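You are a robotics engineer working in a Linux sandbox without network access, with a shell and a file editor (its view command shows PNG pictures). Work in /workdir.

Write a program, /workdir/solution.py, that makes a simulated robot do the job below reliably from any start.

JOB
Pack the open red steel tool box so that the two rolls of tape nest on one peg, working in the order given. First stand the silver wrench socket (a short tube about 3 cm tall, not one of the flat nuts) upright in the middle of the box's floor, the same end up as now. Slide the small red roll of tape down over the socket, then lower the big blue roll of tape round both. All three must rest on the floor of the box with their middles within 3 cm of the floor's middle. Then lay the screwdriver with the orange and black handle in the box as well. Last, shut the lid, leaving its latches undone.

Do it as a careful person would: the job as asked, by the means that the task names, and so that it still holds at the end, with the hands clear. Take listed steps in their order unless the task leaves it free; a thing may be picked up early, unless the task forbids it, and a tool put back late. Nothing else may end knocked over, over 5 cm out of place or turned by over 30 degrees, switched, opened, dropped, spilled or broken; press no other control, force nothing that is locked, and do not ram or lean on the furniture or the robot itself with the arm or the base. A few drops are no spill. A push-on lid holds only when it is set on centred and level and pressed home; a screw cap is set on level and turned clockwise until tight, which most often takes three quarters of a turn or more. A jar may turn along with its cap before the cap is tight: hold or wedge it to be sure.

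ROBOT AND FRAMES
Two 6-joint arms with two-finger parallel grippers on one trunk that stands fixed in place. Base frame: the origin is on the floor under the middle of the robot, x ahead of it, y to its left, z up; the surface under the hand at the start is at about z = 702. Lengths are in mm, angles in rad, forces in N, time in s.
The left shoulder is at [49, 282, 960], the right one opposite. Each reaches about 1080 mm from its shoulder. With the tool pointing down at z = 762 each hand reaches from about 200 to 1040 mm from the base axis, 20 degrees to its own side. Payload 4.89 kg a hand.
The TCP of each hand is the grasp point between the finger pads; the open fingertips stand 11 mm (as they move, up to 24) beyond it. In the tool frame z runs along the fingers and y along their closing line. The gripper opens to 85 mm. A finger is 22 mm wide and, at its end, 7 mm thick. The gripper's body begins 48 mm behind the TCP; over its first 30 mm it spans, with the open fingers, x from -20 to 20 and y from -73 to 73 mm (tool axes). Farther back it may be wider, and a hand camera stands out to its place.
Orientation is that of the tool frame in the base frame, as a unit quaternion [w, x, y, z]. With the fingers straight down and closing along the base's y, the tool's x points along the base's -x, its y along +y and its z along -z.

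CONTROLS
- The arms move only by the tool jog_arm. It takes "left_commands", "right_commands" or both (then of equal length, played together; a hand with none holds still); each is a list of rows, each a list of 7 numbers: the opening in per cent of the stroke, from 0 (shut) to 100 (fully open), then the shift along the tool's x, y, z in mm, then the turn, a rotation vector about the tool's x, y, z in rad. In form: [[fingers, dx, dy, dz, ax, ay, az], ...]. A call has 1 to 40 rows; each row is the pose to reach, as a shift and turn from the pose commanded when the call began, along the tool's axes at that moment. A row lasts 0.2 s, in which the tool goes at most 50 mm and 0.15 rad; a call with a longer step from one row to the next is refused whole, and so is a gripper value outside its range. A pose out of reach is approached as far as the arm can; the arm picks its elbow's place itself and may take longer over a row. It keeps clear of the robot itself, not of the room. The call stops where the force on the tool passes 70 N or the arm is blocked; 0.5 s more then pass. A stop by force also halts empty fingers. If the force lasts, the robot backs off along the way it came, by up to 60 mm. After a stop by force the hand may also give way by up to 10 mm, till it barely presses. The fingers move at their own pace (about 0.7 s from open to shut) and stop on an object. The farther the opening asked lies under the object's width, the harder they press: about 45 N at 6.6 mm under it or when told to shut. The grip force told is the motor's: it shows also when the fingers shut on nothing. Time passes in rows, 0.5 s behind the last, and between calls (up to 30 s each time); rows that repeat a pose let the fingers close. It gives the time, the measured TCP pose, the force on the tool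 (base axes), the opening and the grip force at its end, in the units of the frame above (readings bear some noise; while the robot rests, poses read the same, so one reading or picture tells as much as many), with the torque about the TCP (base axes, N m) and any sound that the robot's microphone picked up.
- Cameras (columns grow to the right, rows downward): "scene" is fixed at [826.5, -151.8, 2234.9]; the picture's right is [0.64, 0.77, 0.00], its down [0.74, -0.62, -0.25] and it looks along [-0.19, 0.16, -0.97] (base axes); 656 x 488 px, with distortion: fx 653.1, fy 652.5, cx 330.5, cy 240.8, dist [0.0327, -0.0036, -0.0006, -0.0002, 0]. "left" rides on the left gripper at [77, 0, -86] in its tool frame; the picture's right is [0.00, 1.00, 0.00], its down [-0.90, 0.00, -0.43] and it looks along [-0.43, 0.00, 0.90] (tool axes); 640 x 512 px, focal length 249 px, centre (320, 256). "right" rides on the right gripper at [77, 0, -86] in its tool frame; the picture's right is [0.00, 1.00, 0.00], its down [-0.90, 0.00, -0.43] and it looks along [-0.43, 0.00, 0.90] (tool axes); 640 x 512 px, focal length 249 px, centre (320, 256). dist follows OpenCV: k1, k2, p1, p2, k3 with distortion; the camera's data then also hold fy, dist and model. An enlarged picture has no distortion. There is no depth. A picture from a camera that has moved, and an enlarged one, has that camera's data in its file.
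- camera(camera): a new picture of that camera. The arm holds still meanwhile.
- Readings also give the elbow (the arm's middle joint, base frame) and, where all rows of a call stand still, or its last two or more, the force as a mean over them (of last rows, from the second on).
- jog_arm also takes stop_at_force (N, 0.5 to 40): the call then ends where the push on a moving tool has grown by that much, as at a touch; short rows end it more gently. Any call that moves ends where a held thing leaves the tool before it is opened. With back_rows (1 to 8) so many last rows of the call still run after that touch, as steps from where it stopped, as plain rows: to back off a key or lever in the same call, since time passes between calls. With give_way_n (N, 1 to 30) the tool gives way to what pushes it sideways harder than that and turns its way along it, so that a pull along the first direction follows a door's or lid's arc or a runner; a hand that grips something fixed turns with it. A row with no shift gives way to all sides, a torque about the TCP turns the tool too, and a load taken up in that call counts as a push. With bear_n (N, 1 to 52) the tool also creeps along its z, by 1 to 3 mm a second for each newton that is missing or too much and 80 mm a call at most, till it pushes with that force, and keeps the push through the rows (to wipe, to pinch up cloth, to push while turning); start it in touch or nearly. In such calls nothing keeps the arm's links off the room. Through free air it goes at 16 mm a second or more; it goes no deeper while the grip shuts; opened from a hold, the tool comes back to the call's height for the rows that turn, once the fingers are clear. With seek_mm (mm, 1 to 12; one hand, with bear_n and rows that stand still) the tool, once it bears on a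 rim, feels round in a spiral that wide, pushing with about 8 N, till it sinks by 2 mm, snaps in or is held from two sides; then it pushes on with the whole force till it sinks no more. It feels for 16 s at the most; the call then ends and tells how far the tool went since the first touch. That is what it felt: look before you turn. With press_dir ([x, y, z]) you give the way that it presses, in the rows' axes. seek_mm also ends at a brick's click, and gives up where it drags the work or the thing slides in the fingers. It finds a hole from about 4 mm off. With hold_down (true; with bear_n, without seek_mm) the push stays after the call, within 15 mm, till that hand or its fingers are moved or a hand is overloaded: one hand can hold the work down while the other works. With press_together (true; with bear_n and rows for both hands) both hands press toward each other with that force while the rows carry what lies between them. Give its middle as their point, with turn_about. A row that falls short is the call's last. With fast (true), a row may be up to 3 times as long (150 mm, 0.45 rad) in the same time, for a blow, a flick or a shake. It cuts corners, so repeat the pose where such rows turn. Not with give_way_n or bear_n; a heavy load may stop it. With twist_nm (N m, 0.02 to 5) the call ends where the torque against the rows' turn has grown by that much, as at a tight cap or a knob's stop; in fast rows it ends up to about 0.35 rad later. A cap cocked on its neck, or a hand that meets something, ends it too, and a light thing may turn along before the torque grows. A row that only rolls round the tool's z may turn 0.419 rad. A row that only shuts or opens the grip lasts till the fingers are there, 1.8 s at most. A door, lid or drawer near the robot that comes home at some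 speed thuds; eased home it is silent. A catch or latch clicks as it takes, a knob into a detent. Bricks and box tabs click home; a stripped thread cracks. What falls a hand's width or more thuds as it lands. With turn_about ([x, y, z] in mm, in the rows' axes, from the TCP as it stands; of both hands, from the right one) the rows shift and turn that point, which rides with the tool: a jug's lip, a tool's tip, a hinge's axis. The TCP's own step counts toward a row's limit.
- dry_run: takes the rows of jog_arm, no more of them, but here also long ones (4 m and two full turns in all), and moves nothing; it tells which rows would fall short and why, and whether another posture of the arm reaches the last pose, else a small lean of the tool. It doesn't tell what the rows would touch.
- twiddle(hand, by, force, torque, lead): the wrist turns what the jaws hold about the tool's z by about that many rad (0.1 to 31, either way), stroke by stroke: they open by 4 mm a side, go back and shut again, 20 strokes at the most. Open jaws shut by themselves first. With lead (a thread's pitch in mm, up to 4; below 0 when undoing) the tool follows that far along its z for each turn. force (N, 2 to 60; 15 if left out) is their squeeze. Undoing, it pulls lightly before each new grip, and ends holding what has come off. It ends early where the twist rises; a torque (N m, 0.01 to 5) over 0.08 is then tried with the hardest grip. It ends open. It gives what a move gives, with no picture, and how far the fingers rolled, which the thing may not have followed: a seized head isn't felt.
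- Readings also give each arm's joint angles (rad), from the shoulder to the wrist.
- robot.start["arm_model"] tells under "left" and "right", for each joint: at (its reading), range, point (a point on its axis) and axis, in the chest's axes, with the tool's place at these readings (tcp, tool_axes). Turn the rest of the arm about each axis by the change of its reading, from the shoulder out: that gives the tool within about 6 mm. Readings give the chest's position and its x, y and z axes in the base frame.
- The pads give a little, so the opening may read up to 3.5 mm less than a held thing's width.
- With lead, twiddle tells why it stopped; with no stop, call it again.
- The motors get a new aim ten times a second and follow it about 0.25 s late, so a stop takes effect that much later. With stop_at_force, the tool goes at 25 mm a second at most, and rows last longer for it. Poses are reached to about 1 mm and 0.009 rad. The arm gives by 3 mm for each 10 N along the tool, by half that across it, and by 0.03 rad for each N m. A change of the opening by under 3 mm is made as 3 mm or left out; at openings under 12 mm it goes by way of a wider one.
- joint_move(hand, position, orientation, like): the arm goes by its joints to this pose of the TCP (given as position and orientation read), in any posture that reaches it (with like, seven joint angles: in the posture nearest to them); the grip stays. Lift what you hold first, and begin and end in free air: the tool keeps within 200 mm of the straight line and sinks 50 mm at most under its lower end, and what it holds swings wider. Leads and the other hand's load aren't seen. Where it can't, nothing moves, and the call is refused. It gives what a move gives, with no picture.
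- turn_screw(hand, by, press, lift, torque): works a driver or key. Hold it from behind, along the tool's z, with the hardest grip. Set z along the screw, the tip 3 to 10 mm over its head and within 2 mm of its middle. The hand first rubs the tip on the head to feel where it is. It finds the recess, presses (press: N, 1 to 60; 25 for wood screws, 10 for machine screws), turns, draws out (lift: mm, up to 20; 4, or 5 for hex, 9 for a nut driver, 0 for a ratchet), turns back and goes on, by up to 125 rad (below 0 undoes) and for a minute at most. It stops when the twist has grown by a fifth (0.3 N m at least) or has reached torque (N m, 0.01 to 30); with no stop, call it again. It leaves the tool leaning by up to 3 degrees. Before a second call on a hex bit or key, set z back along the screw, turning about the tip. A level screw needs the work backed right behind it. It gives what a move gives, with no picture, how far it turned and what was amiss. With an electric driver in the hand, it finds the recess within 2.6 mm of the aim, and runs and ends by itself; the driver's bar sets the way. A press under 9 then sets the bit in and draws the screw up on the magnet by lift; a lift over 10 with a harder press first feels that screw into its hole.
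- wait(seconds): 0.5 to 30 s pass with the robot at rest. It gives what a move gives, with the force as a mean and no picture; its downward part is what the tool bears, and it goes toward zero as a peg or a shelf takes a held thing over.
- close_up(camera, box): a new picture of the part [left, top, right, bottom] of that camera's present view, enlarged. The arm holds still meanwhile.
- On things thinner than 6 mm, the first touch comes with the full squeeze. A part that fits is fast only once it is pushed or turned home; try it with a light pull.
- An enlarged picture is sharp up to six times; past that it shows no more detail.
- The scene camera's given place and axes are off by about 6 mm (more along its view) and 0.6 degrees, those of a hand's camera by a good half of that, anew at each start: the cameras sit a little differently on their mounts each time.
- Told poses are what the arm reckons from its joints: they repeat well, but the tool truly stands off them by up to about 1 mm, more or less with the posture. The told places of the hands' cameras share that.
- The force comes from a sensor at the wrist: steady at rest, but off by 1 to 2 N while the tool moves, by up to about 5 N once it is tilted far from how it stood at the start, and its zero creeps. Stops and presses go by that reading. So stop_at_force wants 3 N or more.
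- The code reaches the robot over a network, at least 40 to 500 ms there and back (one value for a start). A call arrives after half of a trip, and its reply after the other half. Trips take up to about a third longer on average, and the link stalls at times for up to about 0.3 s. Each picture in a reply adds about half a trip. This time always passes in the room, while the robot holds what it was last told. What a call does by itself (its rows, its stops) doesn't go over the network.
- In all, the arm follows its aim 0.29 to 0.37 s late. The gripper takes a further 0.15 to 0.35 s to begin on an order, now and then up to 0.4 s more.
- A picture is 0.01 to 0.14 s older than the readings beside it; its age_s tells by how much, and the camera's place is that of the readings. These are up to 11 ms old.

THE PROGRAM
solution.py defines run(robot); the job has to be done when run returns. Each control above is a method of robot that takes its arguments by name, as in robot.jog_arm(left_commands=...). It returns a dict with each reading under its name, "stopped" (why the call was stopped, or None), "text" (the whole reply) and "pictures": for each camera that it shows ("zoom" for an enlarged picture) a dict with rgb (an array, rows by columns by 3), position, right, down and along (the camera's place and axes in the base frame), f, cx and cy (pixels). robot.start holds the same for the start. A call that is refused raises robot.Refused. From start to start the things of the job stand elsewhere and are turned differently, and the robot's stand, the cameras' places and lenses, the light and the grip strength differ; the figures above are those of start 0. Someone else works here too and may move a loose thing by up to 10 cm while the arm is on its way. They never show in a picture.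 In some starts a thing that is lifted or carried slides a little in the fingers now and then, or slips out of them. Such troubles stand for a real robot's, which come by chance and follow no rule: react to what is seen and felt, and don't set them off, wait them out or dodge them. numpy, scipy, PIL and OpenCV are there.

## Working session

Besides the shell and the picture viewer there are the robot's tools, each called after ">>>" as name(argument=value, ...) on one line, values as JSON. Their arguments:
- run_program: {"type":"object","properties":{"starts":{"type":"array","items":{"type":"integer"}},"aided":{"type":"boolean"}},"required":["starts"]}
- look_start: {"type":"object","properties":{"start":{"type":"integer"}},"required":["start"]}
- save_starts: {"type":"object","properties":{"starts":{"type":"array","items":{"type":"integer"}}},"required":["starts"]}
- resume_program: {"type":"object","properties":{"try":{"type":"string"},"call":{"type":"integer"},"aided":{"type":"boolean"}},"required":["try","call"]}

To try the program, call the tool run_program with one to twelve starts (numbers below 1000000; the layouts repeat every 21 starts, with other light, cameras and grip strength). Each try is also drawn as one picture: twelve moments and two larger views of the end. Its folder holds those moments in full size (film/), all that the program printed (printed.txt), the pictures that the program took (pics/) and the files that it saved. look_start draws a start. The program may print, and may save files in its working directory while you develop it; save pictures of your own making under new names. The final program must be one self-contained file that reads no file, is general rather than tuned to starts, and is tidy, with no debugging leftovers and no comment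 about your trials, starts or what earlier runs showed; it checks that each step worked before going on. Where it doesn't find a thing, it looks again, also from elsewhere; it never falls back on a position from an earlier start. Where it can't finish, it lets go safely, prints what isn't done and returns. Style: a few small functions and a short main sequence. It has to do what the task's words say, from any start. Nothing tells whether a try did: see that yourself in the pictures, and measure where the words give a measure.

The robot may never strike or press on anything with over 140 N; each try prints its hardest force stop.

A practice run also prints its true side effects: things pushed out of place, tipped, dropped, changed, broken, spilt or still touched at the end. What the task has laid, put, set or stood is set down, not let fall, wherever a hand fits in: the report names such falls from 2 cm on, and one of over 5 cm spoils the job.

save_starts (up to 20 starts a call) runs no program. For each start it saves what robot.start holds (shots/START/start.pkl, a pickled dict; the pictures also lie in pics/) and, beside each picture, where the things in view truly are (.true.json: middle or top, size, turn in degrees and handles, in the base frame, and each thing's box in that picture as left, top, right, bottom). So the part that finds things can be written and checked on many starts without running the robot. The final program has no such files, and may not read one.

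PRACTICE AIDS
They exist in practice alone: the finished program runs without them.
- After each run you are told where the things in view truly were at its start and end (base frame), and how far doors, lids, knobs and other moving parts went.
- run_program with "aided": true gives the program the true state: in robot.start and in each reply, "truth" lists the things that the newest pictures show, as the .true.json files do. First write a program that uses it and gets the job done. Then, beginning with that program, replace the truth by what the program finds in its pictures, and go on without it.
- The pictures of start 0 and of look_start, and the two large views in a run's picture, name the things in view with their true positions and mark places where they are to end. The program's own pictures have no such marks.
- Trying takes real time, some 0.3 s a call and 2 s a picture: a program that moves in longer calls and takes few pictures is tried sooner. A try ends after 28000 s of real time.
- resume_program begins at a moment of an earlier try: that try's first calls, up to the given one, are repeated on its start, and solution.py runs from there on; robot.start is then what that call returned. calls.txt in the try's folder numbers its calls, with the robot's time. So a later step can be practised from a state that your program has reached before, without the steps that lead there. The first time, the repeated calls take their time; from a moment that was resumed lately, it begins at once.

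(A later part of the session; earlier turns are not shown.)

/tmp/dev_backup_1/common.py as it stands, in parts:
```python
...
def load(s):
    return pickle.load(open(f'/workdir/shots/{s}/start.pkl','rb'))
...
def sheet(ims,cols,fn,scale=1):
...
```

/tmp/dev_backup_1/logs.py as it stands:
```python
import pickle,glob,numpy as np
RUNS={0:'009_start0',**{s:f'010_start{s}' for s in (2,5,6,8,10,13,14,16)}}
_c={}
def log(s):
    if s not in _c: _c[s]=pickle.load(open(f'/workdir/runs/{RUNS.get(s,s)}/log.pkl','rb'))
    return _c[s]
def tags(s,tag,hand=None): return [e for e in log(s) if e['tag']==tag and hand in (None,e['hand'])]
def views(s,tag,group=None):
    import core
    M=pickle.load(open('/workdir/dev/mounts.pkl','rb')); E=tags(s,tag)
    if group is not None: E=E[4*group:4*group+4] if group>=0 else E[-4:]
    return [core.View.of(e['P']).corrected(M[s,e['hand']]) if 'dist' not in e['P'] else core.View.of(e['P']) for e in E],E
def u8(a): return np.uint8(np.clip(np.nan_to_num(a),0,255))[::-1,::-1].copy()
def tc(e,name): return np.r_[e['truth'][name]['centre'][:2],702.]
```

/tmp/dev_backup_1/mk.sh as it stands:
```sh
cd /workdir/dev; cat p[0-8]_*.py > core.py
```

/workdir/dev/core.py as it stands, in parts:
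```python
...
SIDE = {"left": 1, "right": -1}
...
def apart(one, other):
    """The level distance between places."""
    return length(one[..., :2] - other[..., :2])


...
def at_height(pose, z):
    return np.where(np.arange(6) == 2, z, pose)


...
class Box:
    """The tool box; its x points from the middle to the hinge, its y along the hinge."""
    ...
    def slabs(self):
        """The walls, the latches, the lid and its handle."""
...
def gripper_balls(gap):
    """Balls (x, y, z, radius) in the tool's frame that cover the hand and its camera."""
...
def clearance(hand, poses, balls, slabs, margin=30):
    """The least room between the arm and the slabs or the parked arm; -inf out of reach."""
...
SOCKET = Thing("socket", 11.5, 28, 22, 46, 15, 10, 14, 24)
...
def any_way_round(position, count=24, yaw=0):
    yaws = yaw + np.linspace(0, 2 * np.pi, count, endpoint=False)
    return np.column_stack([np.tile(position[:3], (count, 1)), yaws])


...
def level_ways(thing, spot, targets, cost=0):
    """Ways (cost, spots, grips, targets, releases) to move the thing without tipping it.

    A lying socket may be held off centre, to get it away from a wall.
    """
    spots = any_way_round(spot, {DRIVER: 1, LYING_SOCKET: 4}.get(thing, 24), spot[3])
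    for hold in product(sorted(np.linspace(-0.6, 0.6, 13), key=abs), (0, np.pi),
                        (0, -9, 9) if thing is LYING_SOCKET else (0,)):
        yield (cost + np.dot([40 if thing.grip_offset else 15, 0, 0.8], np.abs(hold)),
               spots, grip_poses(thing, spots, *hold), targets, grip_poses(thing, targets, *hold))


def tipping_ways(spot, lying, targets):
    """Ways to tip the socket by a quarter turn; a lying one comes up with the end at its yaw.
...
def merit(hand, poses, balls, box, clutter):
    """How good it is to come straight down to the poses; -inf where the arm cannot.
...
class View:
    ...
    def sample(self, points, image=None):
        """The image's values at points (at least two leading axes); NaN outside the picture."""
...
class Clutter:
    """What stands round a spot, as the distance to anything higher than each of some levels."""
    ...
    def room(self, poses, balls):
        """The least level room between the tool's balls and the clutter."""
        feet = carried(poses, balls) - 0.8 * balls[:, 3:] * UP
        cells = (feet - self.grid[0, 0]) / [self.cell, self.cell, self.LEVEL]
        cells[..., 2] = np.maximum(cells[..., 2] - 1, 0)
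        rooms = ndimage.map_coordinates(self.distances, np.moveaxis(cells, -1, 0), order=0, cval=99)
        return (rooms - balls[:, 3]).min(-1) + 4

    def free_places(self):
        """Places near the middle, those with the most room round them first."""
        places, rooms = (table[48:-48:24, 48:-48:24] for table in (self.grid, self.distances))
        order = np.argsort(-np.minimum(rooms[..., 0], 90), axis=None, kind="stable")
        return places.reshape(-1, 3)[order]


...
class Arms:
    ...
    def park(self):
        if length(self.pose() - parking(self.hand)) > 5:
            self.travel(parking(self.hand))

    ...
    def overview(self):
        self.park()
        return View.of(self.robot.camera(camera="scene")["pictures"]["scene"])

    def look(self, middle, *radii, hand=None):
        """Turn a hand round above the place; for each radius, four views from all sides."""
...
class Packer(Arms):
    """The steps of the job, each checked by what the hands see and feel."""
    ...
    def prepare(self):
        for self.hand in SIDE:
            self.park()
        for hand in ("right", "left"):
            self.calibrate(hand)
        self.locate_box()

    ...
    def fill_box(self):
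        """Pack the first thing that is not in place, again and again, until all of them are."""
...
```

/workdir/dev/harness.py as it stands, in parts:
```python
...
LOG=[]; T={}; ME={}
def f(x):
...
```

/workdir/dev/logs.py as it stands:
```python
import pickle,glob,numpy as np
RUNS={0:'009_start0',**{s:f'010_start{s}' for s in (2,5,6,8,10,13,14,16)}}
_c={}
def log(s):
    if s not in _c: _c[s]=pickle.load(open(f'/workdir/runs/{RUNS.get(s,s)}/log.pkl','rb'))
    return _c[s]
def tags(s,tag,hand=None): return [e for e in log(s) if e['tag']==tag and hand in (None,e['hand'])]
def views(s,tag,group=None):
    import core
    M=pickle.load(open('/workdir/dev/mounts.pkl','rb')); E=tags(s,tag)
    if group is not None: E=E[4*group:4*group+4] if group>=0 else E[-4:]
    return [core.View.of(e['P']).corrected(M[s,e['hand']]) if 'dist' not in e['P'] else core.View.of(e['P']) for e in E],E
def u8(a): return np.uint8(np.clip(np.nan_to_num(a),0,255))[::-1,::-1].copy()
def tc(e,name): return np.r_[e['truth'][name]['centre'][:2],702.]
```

```bash
cd /workdir/dev; sed -i 's/15, 0, 0.8\]/15, 0, 0.6]/' p2_plan.py; sh mk.sh; cat > exp3.py <<'EOF'
"""from a state with a fallen socket: the real recovery, up to the packed socket"""
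import harness,core,json
from core import *
from harness import T,f,ME
HOMES=json.load(open('/workdir/dev/homes.json'))
def main(robot):
    pics={h:robot.camera(camera=h)['pictures'][h] for h in SIDE}
    robot.start=dict(robot.wait(seconds=.5),pictures=pics)
    p=core.Packer(robot); p.prepare(); p.overview(); c=np.array(T['socket']['centre'],float)
    home=np.r_[min(HOMES,key=lambda h:apart(np.array(h[2:]),c))[:2],702,0.]
    p.homes[SOCKET]=Clutter(p.look(home[:3],190)[0],home,SOCKET); p.handled.add(SOCKET); p.spots[SOCKET]=c+[60,40,0]
    core.THINGS=(SOCKET,)
    try: p.fill_box(); print('done')
    except Trouble as e: print('not done',e)
    p.park(); harness.LOG[:]=harness.LOG[:40]
EOF
echo '[[222,-198,506,-121],[491,-108,559,-39],[262,-255,642,262],[499,64,687,111],[513,-26,846,269]]' > homes.json
cat > /workdir/solution.py <<'EOF'
import sys; sys.path.insert(0,'/workdir/dev')
import harness,exp3
def run(robot): harness.run(robot,exp3.main)
EOF
for s in 14 3 8 10 19; do echo == $s; grep -nE "CHAOS|SAMPLE|TROUBLE|#.* look" ../runs/027_start$s/out.txt | cut -c1-60 | tail -9; done
```

```text
== 14
13:   154 #73 look left [730.0 123.0] (190,)
15:SAMPLE 0 [656.1 165.3 880.9] [730.0, 123.0, 715.0] 90 26.
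17:   CHAOS ('socket', 2) 10
21:   206 #95 look left [506.0 -121.0] (190,)
23:SAMPLE 1 [407.1 -80.0 883.4] [506.0, -121.0, 712.0] 80 -1
27:TROUBLE the socket could not be gripped
28:   251 #116 look right [506.0 -121.0] (190,)
30:SAMPLE 2 [501.2 -121.6 775.5] [506.0, -121.0, 712.0] 80 -
33:TROUBLE the socket could not be gripped
== 3
11:   158 #73 look left [450.0 -78.0] (190,)
13:SAMPLE 0 [491.3 -107.7 730.5] [450.0, -78.0, 716.0] 0 -96
15:   CHAOS ('socket', 2) 6
19:   211 #95 look left [701.0 123.0] (190,)
21:SAMPLE 1 [786.0 188.8 881.6] [701.0, 123.0, 719.0] 0 -93.
23:   CHAOS ('socket', 2) 13
27:   264 #117 look right [559.0 -39.0] (190,)
29:SAMPLE 2 [510.5 -85.5 882.5] [559.0, -39.0, 712.0] 80 155
32:TROUBLE the socket could not be gripped
== 8
6:    84 #40 look left [758.9 191.4] (600,)
8:   111 #51 look left [262.0 -255.0] (190,)
10:   CHAOS ('socket', 2) 13
14:   168 #73 look left [642.0 262.0] (190,)
16:SAMPLE 0 [743.7 185.7 882.0] [642.0, 262.0, 715.0] 90 46.
17:TROUBLE no hand can move the socket as it must
18:   197 #88 look left [642.0 262.0] (190,)
20:SAMPLE 1 [438.5 679.0 1201.1] [642.0, 262.0, 715.0] 90 46
21:TROUBLE no hand can move the socket as it must
== 10
6:    84 #40 look left [733.5 220.4] (600,)
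8:   108 #51 look left [499.0 64.0] (190,)
10:   CHAOS ('socket', 2) 16
14:   166 #73 look right [687.0 111.0] (190,)
16:SAMPLE 0 [722.5 221.9 880.7] [687.0, 111.0, 715.0] 90 35.
18:TROUBLE the left hand finds no free way
19:   199 #89 look left [687.0 111.0] (190,)
21:SAMPLE 1 [439.7 680.0 1202.3] [687.0, 111.0, 715.0] 90 35
24:TROUBLE the right hand finds no free way
== 19
30:   278 #117 look left [540.0 148.0] (190,)
32:SAMPLE 2 [656.8 162.7 882.8] [540.0, 148.0, 712.0] 90 127
34:   CHAOS ('socket', 2) 4
38:   332 #139 look left [846.0 269.0] (190,)
40:SAMPLE 3 [739.7 188.7 881.4] [846.0, 269.0, 715.0] 90 0.0
44:TROUBLE the socket could not be gripped
45:   379 #160 look left [846.0 269.0] (190,)
47:SAMPLE 4 [839.8 269.8 793.5] [846.0, 269.0, 715.0] 90 0.0
51:TROUBLE the socket could not be gripped
```

>>> resume_program(try="027_start14", call=95, aided=true)

```text
start 14: the program ran to its end; ended at 1144 s after 483 calls; force stops 0; side effects: socket tipped; picture: runs/028_start14/film.png
truly, at the start (base frame, mm): socket middle [222.0, -198.0, 716.0], turned 6.0 degrees; red tool box top [689.0, 189.0, 705.0], turned -91.0 degrees; insulating tape middle [307.0, -49.0, 711.0], turned -11.0 degrees; masking tape middle [612.0, -310.0, 714.0], turned -177.0 degrees; cross screwdriver middle [384.0, 26.0, 717.0], turned 5.0 degrees; tool box lid middle [855.0, 186.0, 896.0], turned to 100.0 degrees (shut 0.0, open 100.0); crimper anvil middle [524.0, 276.0, 819.0], slid to -0.0 (shut 0.0, open 11.0); left tool box latch middle [549.0, 332.0, 754.0], turned to 55.3 degrees (shut 0.0, open 60.0)
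truly, at the end (base frame, mm): socket middle [312.0, -205.0, 712.0], turned -74.0 degrees; red tool box top [689.0, 189.0, 705.0], turned -91.0 degrees; insulating tape middle [307.0, -49.0, 711.0], turned -11.0 degrees; masking tape middle [612.0, -310.0, 714.0], turned -177.0 degrees; cross screwdriver middle [384.0, 26.0, 717.0], turned 5.0 degrees; tool box lid middle [855.0, 186.0, 896.0], turned to 100.0 degrees (shut 0.0, open 100.0); fuel bottle cap middle [600.0, -700.0, 886.0], turned -90.0 degrees; fuel bottle middle [600.0, -700.0, 797.0], turned -90.0 degrees
truly, parts that move: tool box lid turns from 0 (shut) to 100 (open) degrees: 100 at the start, 100 to 100 on the way, 100 at the end; crimper anvil slides from 0 (shut) to 11 (open) mm: -0 at the start, -0 to -0 on the way, -0 at the end; left tool box latch turns from 0 (shut) to 60 (open) degrees: 55.3 at the start, 55.3 to 55.4 on the way, 55.4 at the end; right tool box latch turns from 0 (shut) to 60 (open) degrees: 60 at the start, 60 to 60 on the way, 60 at the end; crimper jaws turns from 0 (shut) to 6 (open) degrees: -0 at the start, -0 to -0 on the way, -0 at the end; white hub carton right flap turns from -90 (shut) to 176 (open) degrees: 175 at the start, 175 to 175 on the way, 175 at the end
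```

>>> resume_program(try="027_start3", call=117, aided=true)

```text
start 3: the program ran to its end; ended at 967 s after 323 calls; force stops 0; side effects: none; picture: runs/029_start3/film.png
truly, at the start (base frame, mm): socket middle [491.0, -108.0, 716.0], turned -109.0 degrees; red tool box top [789.0, 190.0, 705.0], turned -91.0 degrees; insulating tape middle [516.0, -372.0, 711.0], turned 16.0 degrees; masking tape middle [345.0, -187.0, 714.0], turned -128.0 degrees; cross screwdriver middle [484.0, 15.0, 717.0], turned 160.0 degrees; tool box lid middle [955.0, 186.0, 896.0], turned to 100.0 degrees (shut 0.0, open 100.0); crimper anvil middle [624.0, 276.0, 819.0], slid to -0.0 (shut 0.0, open 11.0); left tool box latch middle [649.0, 333.0, 754.0], turned to 55.3 degrees (shut 0.0, open 60.0); rubber mallet middle [494.0, 247.0, 732.0], turned -127.0 degrees; crimper jaws middle [588.0, 272.0, 728.0], turned to -0.0 degrees (shut 0.0, open 6.0); spark plugs carton middle [665.0, -125.0, 729.0], turned -99.0 degrees; corner bead crimper middle [604.0, 416.0, 746.0], turned -84.0 degrees
truly, at the end (base frame, mm): socket middle [790.0, 190.0, 719.0], turned -75.0 degrees; red tool box top [789.0, 190.0, 705.0], turned -91.0 degrees; insulating tape middle [516.0, -372.0, 711.0], turned 16.0 degrees; masking tape middle [345.0, -187.0, 714.0], turned -128.0 degrees; cross screwdriver middle [477.0, -27.0, 715.0], turned -158.0 degrees; tool box lid middle [955.0, 186.0, 896.0], turned to 100.0 degrees (shut 0.0, open 100.0); fuel bottle cap middle [700.0, -700.0, 886.0], turned -90.0 degrees
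truly, parts that move: tool box lid turns from 0 (shut) to 100 (open) degrees: 100 at the start, 100 to 100 on the way, 100 at the end; crimper anvil slides from 0 (shut) to 11 (open) mm: -0 at the start, -0 to -0 on the way, -0 at the end; left tool box latch turns from 0 (shut) to 60 (open) degrees: 55.3 at the start, 55.3 to 55.4 on the way, 55.4 at the end; crimper jaws turns from 0 (shut) to 6 (open) degrees: -0 at the start, -0 to -0 on the way, -0 at the end; right tool box latch turns from 0 (shut) to 60 (open) degrees: 60 at the start, 60 to 60 on the way, 60 at the end; white hub carton right flap turns from -90 (shut) to 176 (open) degrees: 175 at the start, 175 to 175 on the way, 175 at the end; blue brake pad box lid turns from 0 (shut) to 150 (open) degrees: -0 at the start, -0 to -0 on the way, -0 at the end; green brake pad box lid turns from 0 (shut) to 150 (open) degrees: -0 at the start, -0 to -0 on the way, -0 at the end
```

>>> resume_program(try="027_start8", call=73, aided=true)

```text
start 8: the program ran to its end; ended at 674 s after 228 calls; force stops 0; side effects: socket tipped; socket was dropped, not set down; socket was let fall 13 cm into its place; picture: runs/030_start8/film.png
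truly, at the start (base frame, mm): socket middle [262.0, -255.0, 716.0], turned 19.0 degrees; red tool box top [739.0, 189.0, 705.0], turned -91.0 degrees; insulating tape middle [346.0, -95.0, 711.0], turned 165.0 degrees; masking tape middle [451.0, -433.0, 714.0], turned -107.0 degrees; cross screwdriver middle [334.0, 25.0, 717.0], turned 6.0 degrees; tool box lid middle [905.0, 186.0, 896.0], turned to 100.0 degrees (shut 0.0, open 100.0); crimper anvil middle [574.0, 276.0, 819.0], slid to -0.0 (shut 0.0, open 11.0); rubber mallet middle [444.0, 247.0, 732.0], turned -127.0 degrees; left tool box latch middle [599.0, 332.0, 754.0], turned to 55.3 degrees (shut 0.0, open 60.0); crimper jaws middle [538.0, 272.0, 728.0], turned to -0.0 degrees (shut 0.0, open 6.0); right tool box latch middle [592.0, 53.0, 752.0], turned to 60.0 degrees (shut 0.0, open 60.0); corner bead crimper middle [554.0, 416.0, 746.0], turned -84.0 degrees; red tool box middle [739.0, 189.0, 740.0], turned -91.0 degrees
truly, at the end (base frame, mm): socket middle [641.0, 262.0, 715.0], turned 47.0 degrees; red tool box top [738.0, 189.0, 705.0], turned -91.0 degrees; insulating tape middle [346.0, -95.0, 711.0], turned 165.0 degrees; masking tape middle [451.0, -433.0, 714.0], turned -107.0 degrees; cross screwdriver middle [334.0, 25.0, 717.0], turned 6.0 degrees; tool box lid middle [904.0, 186.0, 896.0], turned to 100.0 degrees (shut 0.0, open 100.0); fuel bottle cap middle [650.0, -700.0, 886.0], turned -90.0 degrees
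truly, parts that move: tool box lid turns from 0 (shut) to 100 (open) degrees: 100 at the start, 100 to 100 on the way, 100 at the end; crimper anvil slides from 0 (shut) to 11 (open) mm: -0 at the start, -0 to -0 on the way, -0 at the end; left tool box latch turns from 0 (shut) to 60 (open) degrees: 55.3 at the start, 54.5 to 55.3 on the way, 54.7 at the end; crimper jaws turns from 0 (shut) to 6 (open) degrees: -0 at the start, -0 to -0 on the way, -0 at the end; right tool box latch turns from 0 (shut) to 60 (open) degrees: 60 at the start, 60 to 60 on the way, 60 at the end; white hub carton right flap turns from -90 (shut) to 176 (open) degrees: 175 at the start, 175 to 175 on the way, 175 at the end; blue brake pad box lid turns from 0 (shut) to 150 (open) degrees: -0 at the start, -0 to -0 on the way, -0 at the end; green brake pad box lid turns from 0 (shut) to 150 (open) degrees: -0 at the start, -0 to -0 on the way, -0 at the end
```

>>> resume_program(try="027_start10", call=73, aided=true)

```text
start 10: the program ran to its end; ended at 2304 s after 975 calls; force stops 0; side effects: socket tipped; picture: runs/031_start10/film.png
truly, at the start (base frame, mm): socket middle [499.0, 64.0, 716.0], turned -104.0 degrees; red tool box top [724.0, 228.0, 705.0], turned 89.0 degrees; insulating tape middle [323.0, 6.0, 711.0], turned 26.0 degrees; masking tape middle [483.0, -244.0, 714.0], turned -40.0 degrees; cross screwdriver middle [340.0, 80.0, 717.0], turned 0.0 degrees; tool box lid middle [558.0, 233.0, 896.0], turned to 100.0 degrees (shut 0.0, open 100.0); crimper anvil middle [518.0, 344.0, 819.0], slid to -0.0 (shut 0.0, open 11.0); rubber mallet middle [394.0, 303.0, 732.0], turned -126.0 degrees; crimper jaws middle [483.0,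 339.0, 728.0], turned to -0.0 degrees (shut 0.0, open 6.0); corner bead crimper middle [495.0, 484.0, 746.0], turned -82.0 degrees; spark plugs carton middle [565.0, -75.0, 729.0], turned -99.0 degrees; blue brake pad box lid middle [583.0, 587.0, 756.0], turned to -0.0 degrees (shut 0.0, open 150.0)
truly, at the end (base frame, mm): socket middle [439.0, -25.0, 712.0], turned 120.0 degrees; red tool box top [724.0, 228.0, 705.0], turned 89.0 degrees; insulating tape middle [323.0, 6.0, 711.0], turned 26.0 degrees; masking tape middle [483.0, -244.0, 714.0], turned -40.0 degrees; cross screwdriver middle [340.0, 80.0, 717.0], turned 0.0 degrees; tool box lid middle [558.0, 233.0, 896.0], turned to 100.0 degrees (shut 0.0, open 100.0); fuel bottle cap middle [600.0, -650.0, 886.0], turned -90.0 degrees
truly, parts that move: tool box lid turns from 0 (shut) to 100 (open) degrees: 100 at the start, 100 to 100 on the way, 100 at the end; crimper anvil slides from 0 (shut) to 11 (open) mm: -0 at the start, -0 to -0 on the way, -0 at the end; crimper jaws turns from 0 (shut) to 6 (open) degrees: -0 at the start, -0 to -0 on the way, -0 at the end; blue brake pad box lid turns from 0 (shut) to 150 (open) degrees: -0 at the start, -0 to -0 on the way, -0 at the end; left tool box latch turns from 0 (shut) to 60 (open) degrees: 60 at the start, 60 to 60 on the way, 60 at the end; right tool box latch turns from 0 (shut) to 60 (open) degrees: 60 at the start, 60 to 60 on the way, 60 at the end; white hub carton right flap turns from -90 (shut) to 176 (open) degrees: 175 at the start, 175 to 175 on the way, 175 at the end
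```

>>> resume_program(try="027_start19", call=139, aided=true)

```text
start 19: the program ran to its end; ended at 712 s after 171 calls; force stops 0; side effects: socket was dropped, not set down; socket was let fall 13 cm into its place; picture: runs/032_start19/film.png
truly, at the start (base frame, mm): socket middle [513.0, -26.0, 716.0], turned 94.0 degrees; red tool box top [739.0, 189.0, 705.0], turned -91.0 degrees; insulating tape middle [384.0, -265.0, 711.0], turned 140.0 degrees; masking tape middle [607.0, -399.0, 714.0], turned -100.0 degrees; cross screwdriver middle [268.0, 88.0, 717.0], turned -89.0 degrees; tool box lid middle [905.0, 186.0, 896.0], turned to 100.0 degrees (shut 0.0, open 100.0); crimper anvil middle [574.0, 276.0, 819.0], slid to -0.0 (shut 0.0, open 11.0); spark plugs carton middle [615.0, -125.0, 729.0], turned -99.0 degrees; rubber mallet middle [444.0, 247.0, 732.0], turned -127.0 degrees; left tool box latch middle [599.0, 332.0, 754.0], turned to 55.3 degrees (shut 0.0, open 60.0); crimper jaws middle [538.0, 272.0, 728.0], turned to -0.0 degrees (shut 0.0, open 6.0); right tool box latch middle [592.0, 53.0, 752.0], turned to 60.0 degrees (shut 0.0, open 60.0); corner bead crimper middle [554.0, 416.0, 746.0], turned -84.0 degrees
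truly, at the end (base frame, mm): socket middle [741.0, 188.0, 719.0], turned 74.0 degrees; red tool box top [739.0, 189.0, 705.0], turned -91.0 degrees; insulating tape middle [384.0, -265.0, 711.0], turned 140.0 degrees; masking tape middle [607.0, -399.0, 714.0], turned -100.0 degrees; cross screwdriver middle [268.0, 88.0, 717.0], turned -89.0 degrees; tool box lid middle [905.0, 186.0, 896.0], turned to 100.0 degrees (shut 0.0, open 100.0); fuel bottle cap middle [650.0, -700.0, 886.0], turned -90.0 degrees
truly, parts that move: tool box lid turns from 0 (shut) to 100 (open) degrees: 100 at the start, 100 to 100 on the way, 100 at the end; crimper anvil slides from 0 (shut) to 11 (open) mm: -0 at the start, -0 to -0 on the way, -0 at the end; left tool box latch turns from 0 (shut) to 60 (open) degrees: 55.3 at the start, 55.3 to 55.4 on the way, 55.4 at the end; crimper jaws turns from 0 (shut) to 6 (open) degrees: -0 at the start, -0 to -0 on the way, -0 at the end; right tool box latch turns from 0 (shut) to 60 (open) degrees: 60 at the start, 60 to 60 on the way, 60 at the end; white hub carton right flap turns from -90 (shut) to 176 (open) degrees: 175 at the start, 175 to 175 on the way, 175 at the end; blue brake pad box lid turns from 0 (shut) to 150 (open) degrees: -0 at the start, -0 to -0 on the way, -0 at the end; green brake pad box lid turns from 0 (shut) to 150 (open) degrees: -0 at the start, -0 to -0 on the way, -0 at the end
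```

```bash
cd /workdir/dev; for r in 028_start14 029_start3 030_start8; do echo == $r; grep -E "!!|stance|mouth|best_move|find_socket|take gap|short|done" ../runs/$r/out.txt | grep -v "find_socket (0.[0-5]" | cut -c1-150 | head -34; done
```

```text
== 028_start14
   322 #62 find_socket (3.31 [504.0 -120.0 702.0 1.57]) TRUE [506.0, -121.0, 712.0] tilt 80 yaw -16.0
   339 #71 find_socket (2.81 [503.0 -121.0 702.0 1.57]) TRUE [506.0, -121.0, 712.0] tilt 80 yaw -16.0
   339 #71 socket_stance lying TRUE [506.0, -121.0, 712.0] tilt 80 yaw -16.0
   339 #71 mouth_yaw 4.75 TRUE [506.0, -121.0, 712.0] tilt 80 yaw -16.0
   339 #71 best_move Move(socket left grip [492.3 -121.4 730.8 6.32 0.00 -0.10] rel [306.7 -188.8 730.8 5.24 0.00 -0.10])
   372 #78 take gap 28.1 force 26.8
   389 #83 feel short 7.0 at [307.0 -188.7 730.8] F [-0.2, 0.8, 0.7]
   427 #108 find_socket (0.94 [312.0 -200.5 705.0 0.00]) TRUE [314.0, -200.0, 712.0] tilt 90 yaw -65.0
   427 #108 socket_stance lying TRUE [314.0, -200.0, 712.0] tilt 90 yaw -65.0
   427 #108 mouth_yaw 3.63 TRUE [314.0, -200.0, 712.0] tilt 90 yaw -65.0
   427 #108 best_move Move(socket left grip [312.0 -200.5 732.8 5.20 0.00 0.00] rel [312.0 -200.5 729.8 4.97 0.00 0.00])
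   446 #114 take gap 28.1 force 26.4
   !! follow: Mishap('a thing slipped out of the fingers') pose [312.5 -199.9 820.8 -1.31 0.00 -0.00] gap 0.0 t=452.2
   488 #141 find_socket (0.88 [304.8 -170.0 705.0 0.00]) TRUE [307.0, -170.0, 712.0] tilt 90 yaw -97.0
   502 #150 find_socket (0.88 [304.8 -170.0 705.0 0.00]) TRUE [307.0, -170.0, 712.0] tilt 90 yaw -97.0
   502 #150 socket_stance lying TRUE [307.0, -170.0, 712.0] tilt 90 yaw -97.0
   502 #150 mouth_yaw 3.00 TRUE [307.0, -170.0, 712.0] tilt 90 yaw -97.0
   502 #150 best_move Move(socket left grip [304.8 -170.0 732.8 4.57 0.00 0.00] rel [364.8 -260.0 729.8 5.24 0.00 0.00])
   523 #156 take gap 28.1 force 26.7
   537 #161 feel short 11.5 at [365.3 -260.2 734.3] F [0.3, 0.9, 0.8]
   575 #186 find_socket (0.96 [364.8 -260.0 705.0 0.00]) TRUE [366.0, -260.0, 712.0] tilt 90 yaw -60.0
   575 #186 socket_stance lying TRUE [366.0, -260.0, 712.0] tilt 90 yaw -60.0
   575 #186 mouth_yaw 3.77 TRUE [366.0, -260.0, 712.0] tilt 90 yaw -60.0
   575 #186 best_move Move(socket left grip [364.8 -260.0 732.8 5.34 0.00 0.00] rel [312.0 -198.0 729.8 4.97 0.00 0.00])
   595 #192 take gap 28.1 force 26.8
   !! follow: Mishap('a thing slipped out of the fingers') pose [364.0 -260.0 881.8 -0.94 0.00 0.00] gap 0.0 t=596.2
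   631 #216 find_socket (0.87 [334.0 -232.8 702.0 0.00]) TRUE [336.0, -233.0, 712.0] tilt 80 yaw 170.0
   644 #225 find_socket (0.94 [334.0 -231.8 702.0 0.00]) TRUE [336.0, -233.0, 712.0] tilt 80 yaw 170.0
   644 #225 socket_stance lying TRUE [336.0, -233.0, 712.0] tilt 80 yaw 170.0
   644 #225 mouth_yaw 4.33 TRUE [336.0, -233.0, 712.0] tilt 80 yaw 170.0
   644 #225 best_move Move(socket left grip [334.0 -231.8 729.8 5.90 0.00 0.00] rel [274.0 -171.8 729.8 5.24 0.00 0.00])
   662 #231 take gap 28.1 force 27.1
   !! follow: Mishap('a thing slipped out of the fingers') pose [333.7 -230.9 838.5 -0.39 0.00 -0.00] gap 0.0 t=663.8
   700 #256 find_socket (0.89 [327.2 -225.5 702.0 0.00]) TRUE [329.0, -226.0, 712.0] tilt 90 yaw -34.0
== 029_start3
   382 #62 find_socket (0.96 [559.0 -39.0 705.0 0.79]) TRUE [559.0, -39.0, 712.0] tilt 80 yaw 155.0
   399 #71 find_socket (1.31 [558.0 -40.0 702.0 0.79]) TRUE [559.0, -39.0, 712.0] tilt 80 yaw 155.0
   399 #71 socket_stance lying TRUE [559.0, -39.0, 712.0] tilt 80 yaw 155.0
   399 #71 mouth_yaw 0.84 TRUE [559.0, -39.0, 712.0] tilt 80 yaw 155.0
   399 #71 best_move Move(socket right grip [548.7 -50.4 732.3 0.84 0.00 -0.30] rel [514.5 -133.6 732.3 0.26 0.00 -0.30])
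   !! take: Trouble('the socket could not be gripped') pose [549.8 -51.0 738.2 0.84 -0.01 -0.31] gap 14.0 t=433.3
   474 #103 find_socket (2.63 [558.8 -36.1 702.0 0.79]) TRUE [561.0, -37.0, 712.0] tilt 90 yaw 136.0
   474 #103 socket_stance lying TRUE [561.0, -37.0, 712.0] tilt 90 yaw 136.0
   474 #103 mouth_yaw 0.84 TRUE [561.0, -37.0, 712.0] tilt 90 yaw 136.0
   474 #103 best_move Move(socket left grip [565.5 -42.1 729.8 5.55 0.00 0.00] rel [475.2 -132.5 729.8 5.50 0.00 0.00])
   502 #108 feel short 15.4 at [566.2 -43.6 745.1] F [-0.7, 0.0, 1.6]
   !! take: Trouble('the socket could not be gripped') pose [566.2 -43.6 745.1 -0.74 0.00 -0.01] gap 46.3 t=502.1
   538 #132 find_socket (2.03 [558.8 -36.0 702.0 0.79]) TRUE [561.0, -37.0, 712.0] tilt 90 yaw 136.0
   538 #132 socket_stance lying TRUE [561.0, -37.0, 712.0] tilt 90 yaw 136.0
   538 #132 mouth_yaw 0.84 TRUE [561.0, -37.0, 712.0] tilt 90 yaw 136.0
   538 #132 best_move Move(socket right grip [558.8 -36.0 729.8 0.84 0.00 0.00] rel [528.8 -126.0 729.8 0.26 0.00 0.00])
   570 #138 feel short 20.5 at [559.9 -36.1 750.3] F [0.5, -1.5, 1.7]
   !! take: Trouble('the socket could not be gripped') pose [559.9 -36.1 750.3 0.84 0.00 -0.01] gap 46.3 t=570.4
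   611 #163 find_socket (2.33 [558.5 -36.7 702.0 0.79]) TRUE [561.0, -37.0, 712.0] tilt 90 yaw 136.0
   611 #163 socket_stance lying TRUE [561.0, -37.0, 712.0] tilt 90 yaw 136.0
   611 #163 mouth_yaw 0.84 TRUE [561.0, -37.0, 712.0] tilt 90 yaw 136.0
   611 #163 best_move Move(socket left grip [568.9 -46.0 732.3 5.55 0.00 0.30] rel [478.4 -136.6 732.3 5.50 0.00 0.30])
   638 #168 feel short 7.7 at [571.1 -46.8 739.6] F [-1.9, 0.3, -0.9]
   !! take: Trouble('the socket could not be gripped') pose [571.1 -46.8 739.6 -0.74 0.00 0.29] gap 46.3 t=638.5
   674 #192 find_socket (2.29 [559.1 -35.9 702.0 0.79]) TRUE [561.0, -37.0, 712.0] tilt 90 yaw 136.0
   674 #192 socket_stance lying TRUE [561.0, -37.0, 712.0] tilt 90 yaw 136.0
   674 #192 mouth_yaw 0.84 TRUE [561.0, -37.0, 712.0] tilt 90 yaw 136.0
   674 #192 best_move Move(socket right grip [562.4 -32.2 732.3 0.84 0.00 0.30] rel [533.9 -124.6 732.3 0.26 0.00 0.30])
   706 #198 feel short 24.4 at [563.2 -32.4 756.7] F [0.9, -0.4, 1.5]
   !! take: Trouble('the socket could not be gripped') pose [563.2 -32.4 756.7 0.84 0.00 0.29] gap 46.3 t=705.8
   746 #223 find_socket (2.58 [558.5 -35.8 702.0 0.79]) TRUE [561.0, -37.0, 712.0] tilt 90 yaw 136.0
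   746 #223 socket_stance lying TRUE [561.0, -37.0, 712.0] tilt 90 yaw 136.0
   746 #223 mouth_yaw 0.84 TRUE [561.0, -37.0, 712.0] tilt 90 yaw 136.0
   746 #223 best_move Move(socket left grip [561.5 -38.5 732.3 5.55 0.00 -0.30] rel [471.4 -128.7 732.3 5.50 0.00 -0.30])
== 030_start8
   295 #62 find_socket (3.90 [642.0 263.0 702.0 2.36]) TRUE [642.0, 262.0, 715.0] tilt 90 yaw 46.0
   312 #71 find_socket (3.21 [643.0 263.0 705.0 2.09]) TRUE [642.0, 262.0, 715.0] tilt 90 yaw 46.0
   312 #71 socket_stance lying TRUE [642.0, 262.0, 715.0] tilt 90 yaw 46.0
   312 #71 mouth_yaw 5.45 TRUE [642.0, 262.0, 715.0] tilt 90 yaw 46.0
   312 #71 best_move Move(socket left grip [655.7 274.4 736.0 7.0 0.00 0.50] rel [360.5 -269.8 733.0 5.24 0.00 0.50])
   338 #76 feel short 15.1 at [656.3 275.3 751.1] F [0.6, 0.3, 3.2]
   !! take: Trouble('the socket could not be gripped') pose [656.3 275.3 751.1 0.73 0.00 0.51] gap 46.5 t=338.3
   374 #100 find_socket (2.91 [642.8 263.3 705.0 2.09]) TRUE [642.0, 262.0, 715.0] tilt 90 yaw 46.0
   374 #100 socket_stance lying TRUE [642.0, 262.0, 715.0] tilt 90 yaw 46.0
   374 #100 mouth_yaw 5.45 TRUE [642.0, 262.0, 715.0] tilt 90 yaw 46.0
   374 #100 best_move Move(socket right grip [655.2 249.6 736.1 5.45 0.00 0.60] rel [370.5 -285.0 733.1 0.00 0.00 0.60])
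   405 #106 feel short 13.8 at [656.6 248.8 749.8] F [5.0, -0.1, -0.3]
   !! take: Trouble('the socket could not be gripped') pose [656.6 248.8 749.8 -0.84 -0.00 0.60] gap 45.9 t=404.9
   447 #131 find_socket (3.51 [641.6 262.9 702.0 2.36]) TRUE [642.0, 262.0, 715.0] tilt 90 yaw 46.0
   447 #131 socket_stance lying TRUE [642.0, 262.0, 715.0] tilt 90 yaw 46.0
   447 #131 mouth_yaw 5.45 TRUE [642.0, 262.0, 715.0] tilt 90 yaw 46.0
   447 #131 best_move Move(socket left grip [654.0 249.2 733.1 5.45 0.00 0.60] rel [361.2 -241.0 733.1 5.24 0.00 0.60])
   470 #134 feel short 2.3 at [655.1 249.1 790.1] F [1.2, -0.2, 6.1]
   473 #136 feel short 20.0 at [655.2 249.2 753.0] F [3.9, -0.3, 0.4]
   !! take: Trouble('the socket could not be gripped') pose [655.2 249.2 753.0 -0.84 -0.00 0.59] gap 45.9 t=473.1
   509 #160 find_socket (3.37 [641.2 263.0 705.0 2.36]) TRUE [642.0, 262.0, 715.0] tilt 90 yaw 46.0
   509 #160 socket_stance lying TRUE [642.0, 262.0, 715.0] tilt 90 yaw 46.0
   509 #160 mouth_yaw 5.45 TRUE [642.0, 262.0, 715.0] tilt 90 yaw 46.0
   509 #160 best_move Move(socket left grip [653.9 274.4 736.0 7.0 0.00 0.50] rel [360.5 -269.8 733.0 5.24 0.00 0.50])
   535 #165 feel short 15.6 at [655.3 274.2 751.5] F [1.8, 0.5, 3.1]
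   !! take: Trouble('the socket could not be gripped') pose [655.3 274.2 751.5 0.73 0.01 0.50] gap 45.9 t=535.2
   571 #189 find_socket (3.47 [640.3 262.2 702.0 2.36]) TRUE [641.0, 262.0, 715.0] tilt 90 yaw 47.0
   571 #189 socket_stance lying TRUE [641.0, 262.0, 715.0] tilt 90 yaw 47.0
   571 #189 mouth_yaw 5.45 TRUE [641.0, 262.0, 715.0] tilt 90 yaw 47.0
   571 #189 best_move Move(socket right grip [652.7 248.5 733.1 5.45 0.00 0.60] rel [370.5 -285.0 733.1 0.00 0.00 0.60])
   599 #193 feel short 2.6 at [653.2 248.7 790.6] F [2.1, 0.1, 5.0]
   601 #195 feel short 56.4 at [653.8 248.4 789.4] F [2.8, 0.2, 1.1]
   !! take: Trouble('the socket could not be gripped') pose [653.8 248.4 789.4 -0.83 -0.00 0.60] gap 46.5 t=600.7
   643 #220 find_socket (3.40 [642.0 262.9 705.0 2.09]) TRUE [641.0, 262.0, 715.0] tilt 90 yaw 47.0
```

```bash
cd /workdir/dev; for r in 031_start10; do echo == $r; grep -E "!!|stance|best_move|take gap|done" ../runs/$r/out.txt | cut -c1-150 | head -30; done
```

```text
== 031_start10
   303 #71 socket_stance lying TRUE [687.0, 111.0, 715.0] tilt 90 yaw 35.0
   303 #71 best_move Move(socket right grip [687.4 107.7 734.6 5.31 0.00 0.20] rel [411.9 -24.3 731.6 0.52 0.00 0.20])
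   333 #78 take gap 24.0 force 43.8
   395 #109 socket_stance lying TRUE [409.0, -25.0, 712.0] tilt 90 yaw 120.0
   395 #109 best_move Move(socket right grip [407.5 -25.5 729.8 0.49 0.00 0.00] rel [439.0 -26.0 729.8 0.52 0.00 0.00])
   420 #116 take gap 24.0 force 43.7
   479 #147 socket_stance lying TRUE [440.0, -25.0, 712.0] tilt 90 yaw 121.0
   479 #147 best_move Move(socket right grip [440.0 -24.5 729.8 0.56 0.00 0.00] rel [440.0 -54.5 729.8 0.52 0.00 0.00])
   503 #154 take gap 24.0 force 44.1
   563 #185 socket_stance lying TRUE [440.0, -54.0, 712.0] tilt 90 yaw 121.0
   563 #185 best_move Move(socket right grip [438.5 -54.5 729.8 0.56 0.00 0.00] rel [439.0 -26.0 729.8 0.52 0.00 0.00])
   586 #192 take gap 24.0 force 44.0
   646 #223 socket_stance lying TRUE [440.0, -25.0, 712.0] tilt 90 yaw 120.0
   646 #223 best_move Move(socket right grip [439.0 -24.5 729.8 0.56 0.00 0.00] rel [439.0 -54.5 729.8 0.52 0.00 0.00])
   670 #230 take gap 24.0 force 43.6
   730 #261 socket_stance lying TRUE [438.0, -55.0, 712.0] tilt 90 yaw 121.0
   730 #261 best_move Move(socket right grip [437.5 -54.5 729.8 0.56 0.00 0.00] rel [439.0 -26.0 729.8 0.52 0.00 0.00])
   754 #268 take gap 24.0 force 43.6
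   813 #299 socket_stance lying TRUE [439.0, -26.0, 712.0] tilt 90 yaw 120.0
   813 #299 best_move Move(socket right grip [438.5 -25.0 729.8 0.56 0.00 0.00] rel [438.5 -55.0 729.8 0.52 0.00 0.00])
   837 #306 take gap 24.0 force 43.3
   897 #337 socket_stance lying TRUE [438.0, -55.0, 712.0] tilt 90 yaw 120.0
   897 #337 best_move Move(socket right grip [437.0 -55.0 729.8 0.56 0.00 0.00] rel [439.0 -26.0 729.8 0.52 0.00 0.00])
   921 #344 take gap 24.0 force 42.8
   981 #375 socket_stance lying TRUE [439.0, -26.0, 712.0] tilt 90 yaw 120.0
   981 #375 best_move Move(socket right grip [438.5 -25.0 729.8 0.49 0.00 0.00] rel [438.5 -55.0 729.8 0.52 0.00 0.00])
  1004 #382 take gap 24.0 force 43.7
  1064 #413 socket_stance lying TRUE [439.0, -55.0, 712.0] tilt 90 yaw 121.0
  1064 #413 best_move Move(socket right grip [437.5 -55.0 729.8 0.56 0.00 0.00] rel [439.0 -26.0 729.8 0.52 0.00 0.00])
  1088 #420 take gap 24.0 force 43.9
```

```bash
cd /workdir/dev; cat > t_tip.py <<'EOF'
from core import *
import logs,common,pickle
from harness import f
ims=[]
for run in ('028_start14','031_start10','029_start3','030_start8'):
    L=logs.log(run); box=None
    import re
    m=re.findall(r'refit_box \S+ Box\(\[(\S+) (\S+) \S+\] (\S+) (\S+)\)',open(f'/workdir/runs/{run}/out.txt').read())[-1]; m=list(map(float,m)); box=Box(np.array([m[0],m[1],702]),np.radians(m[2]),np.radians(m[3]))
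    for e in [e for e in L if e['tag']=='mouth_yaw'][:3 if run<'029' or run>'031' else 2]:
        views,spot=e['args']; spot=spot.copy(); spot[3]=e['result']; cl=Clutter(views,spot,SOCKET)
        targets=np.vstack([any_way_round(p) for p in cl.free_places()[:8]]); b=gripper_balls(46)
        out=[]
        for (c,sp,g,t,r),h in product(tipping_ways(spot,True,targets),SIDE):
            sh=np.linspace(g,at_height(g,882),3)
            out.append(f"{merit(h,g,b,box,cl).max():.0f}(arm {clearance(h,sh,b,box.slabs()).min():.0f} cl {cl.room(g,b).max():.0f})/{merit(h,r,b,box,cl).max():.0f}")
        print(run,f(spot),*out)
        im=np.dstack([np.uint8(np.clip(128+4*cl.distances[...,k],0,255)) for k in (0,2,5)])[::-1,::-1]
        ims+=[logs.u8(views[0].sample(cl.grid)),im]
common.sheet(ims,8,'a.png',.8)
EOF
python t_tip.py
```

```text
028_start14 [503.0 -121.0 702.0 4.75] -inf(arm -inf cl -41)/14 -48(arm 92 cl -41)/14 -39(arm 92 cl -33)/14 -39(arm 92 cl -33)/14
028_start14 [312.0 -200.5 705.0 3.63] -inf(arm -88 cl -13)/14 -inf(arm -inf cl -13)/14 -inf(arm -90 cl 12)/14 -inf(arm -inf cl 12)/14
028_start14 [304.8 -170.0 705.0 3.00] -inf(arm -inf cl -18)/14 -inf(arm -inf cl -18)/14 -inf(arm -7 cl -8)/14 -inf(arm -inf cl -8)/14
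031_start10 [685.5 110.5 705.0 5.31] -inf(arm -inf cl -33)/11 -inf(arm -24 cl -33)/14 -inf(arm -6 cl -17)/-2 -inf(arm -6 cl -17)/-inf
031_start10 [407.5 -25.5 702.0 0.49] -inf(arm -57 cl 17)/14 -inf(arm -51 cl 17)/14 -inf(arm -50 cl 25)/14 -inf(arm -inf cl 25)/14
031_start10 [440.0 -24.5 702.0 0.56] -inf(arm -51 cl -7)/14 -inf(arm -48 cl -7)/14 -inf(arm -45 cl 31)/14 -inf(arm -inf cl 31)/14
029_start3 [558.0 -40.0 702.0 0.84] -inf(arm -31 cl -33)/14 -inf(arm -31 cl -33)/14 -inf(arm -27 cl -15)/14 -inf(arm -27 cl -15)/14
029_start3 [558.8 -36.1 702.0 0.84] -inf(arm -31 cl -34)/14 -inf(arm -31 cl -34)/14 -inf(arm -23 cl -14)/14 -inf(arm -23 cl -14)/14
030_start8 [643.0 263.0 705.0 5.45] -inf(arm -5 cl -5)/14 -inf(arm -5 cl -5)/14 -inf(arm -5 cl -11)/-14 -inf(arm -5 cl -11)/-inf
030_start8 [642.8 263.3 705.0 5.45] -inf(arm -4 cl 5)/14 -inf(arm -4 cl 5)/14 -inf(arm -6 cl 8)/-2 -inf(arm -6 cl 8)/-inf
```

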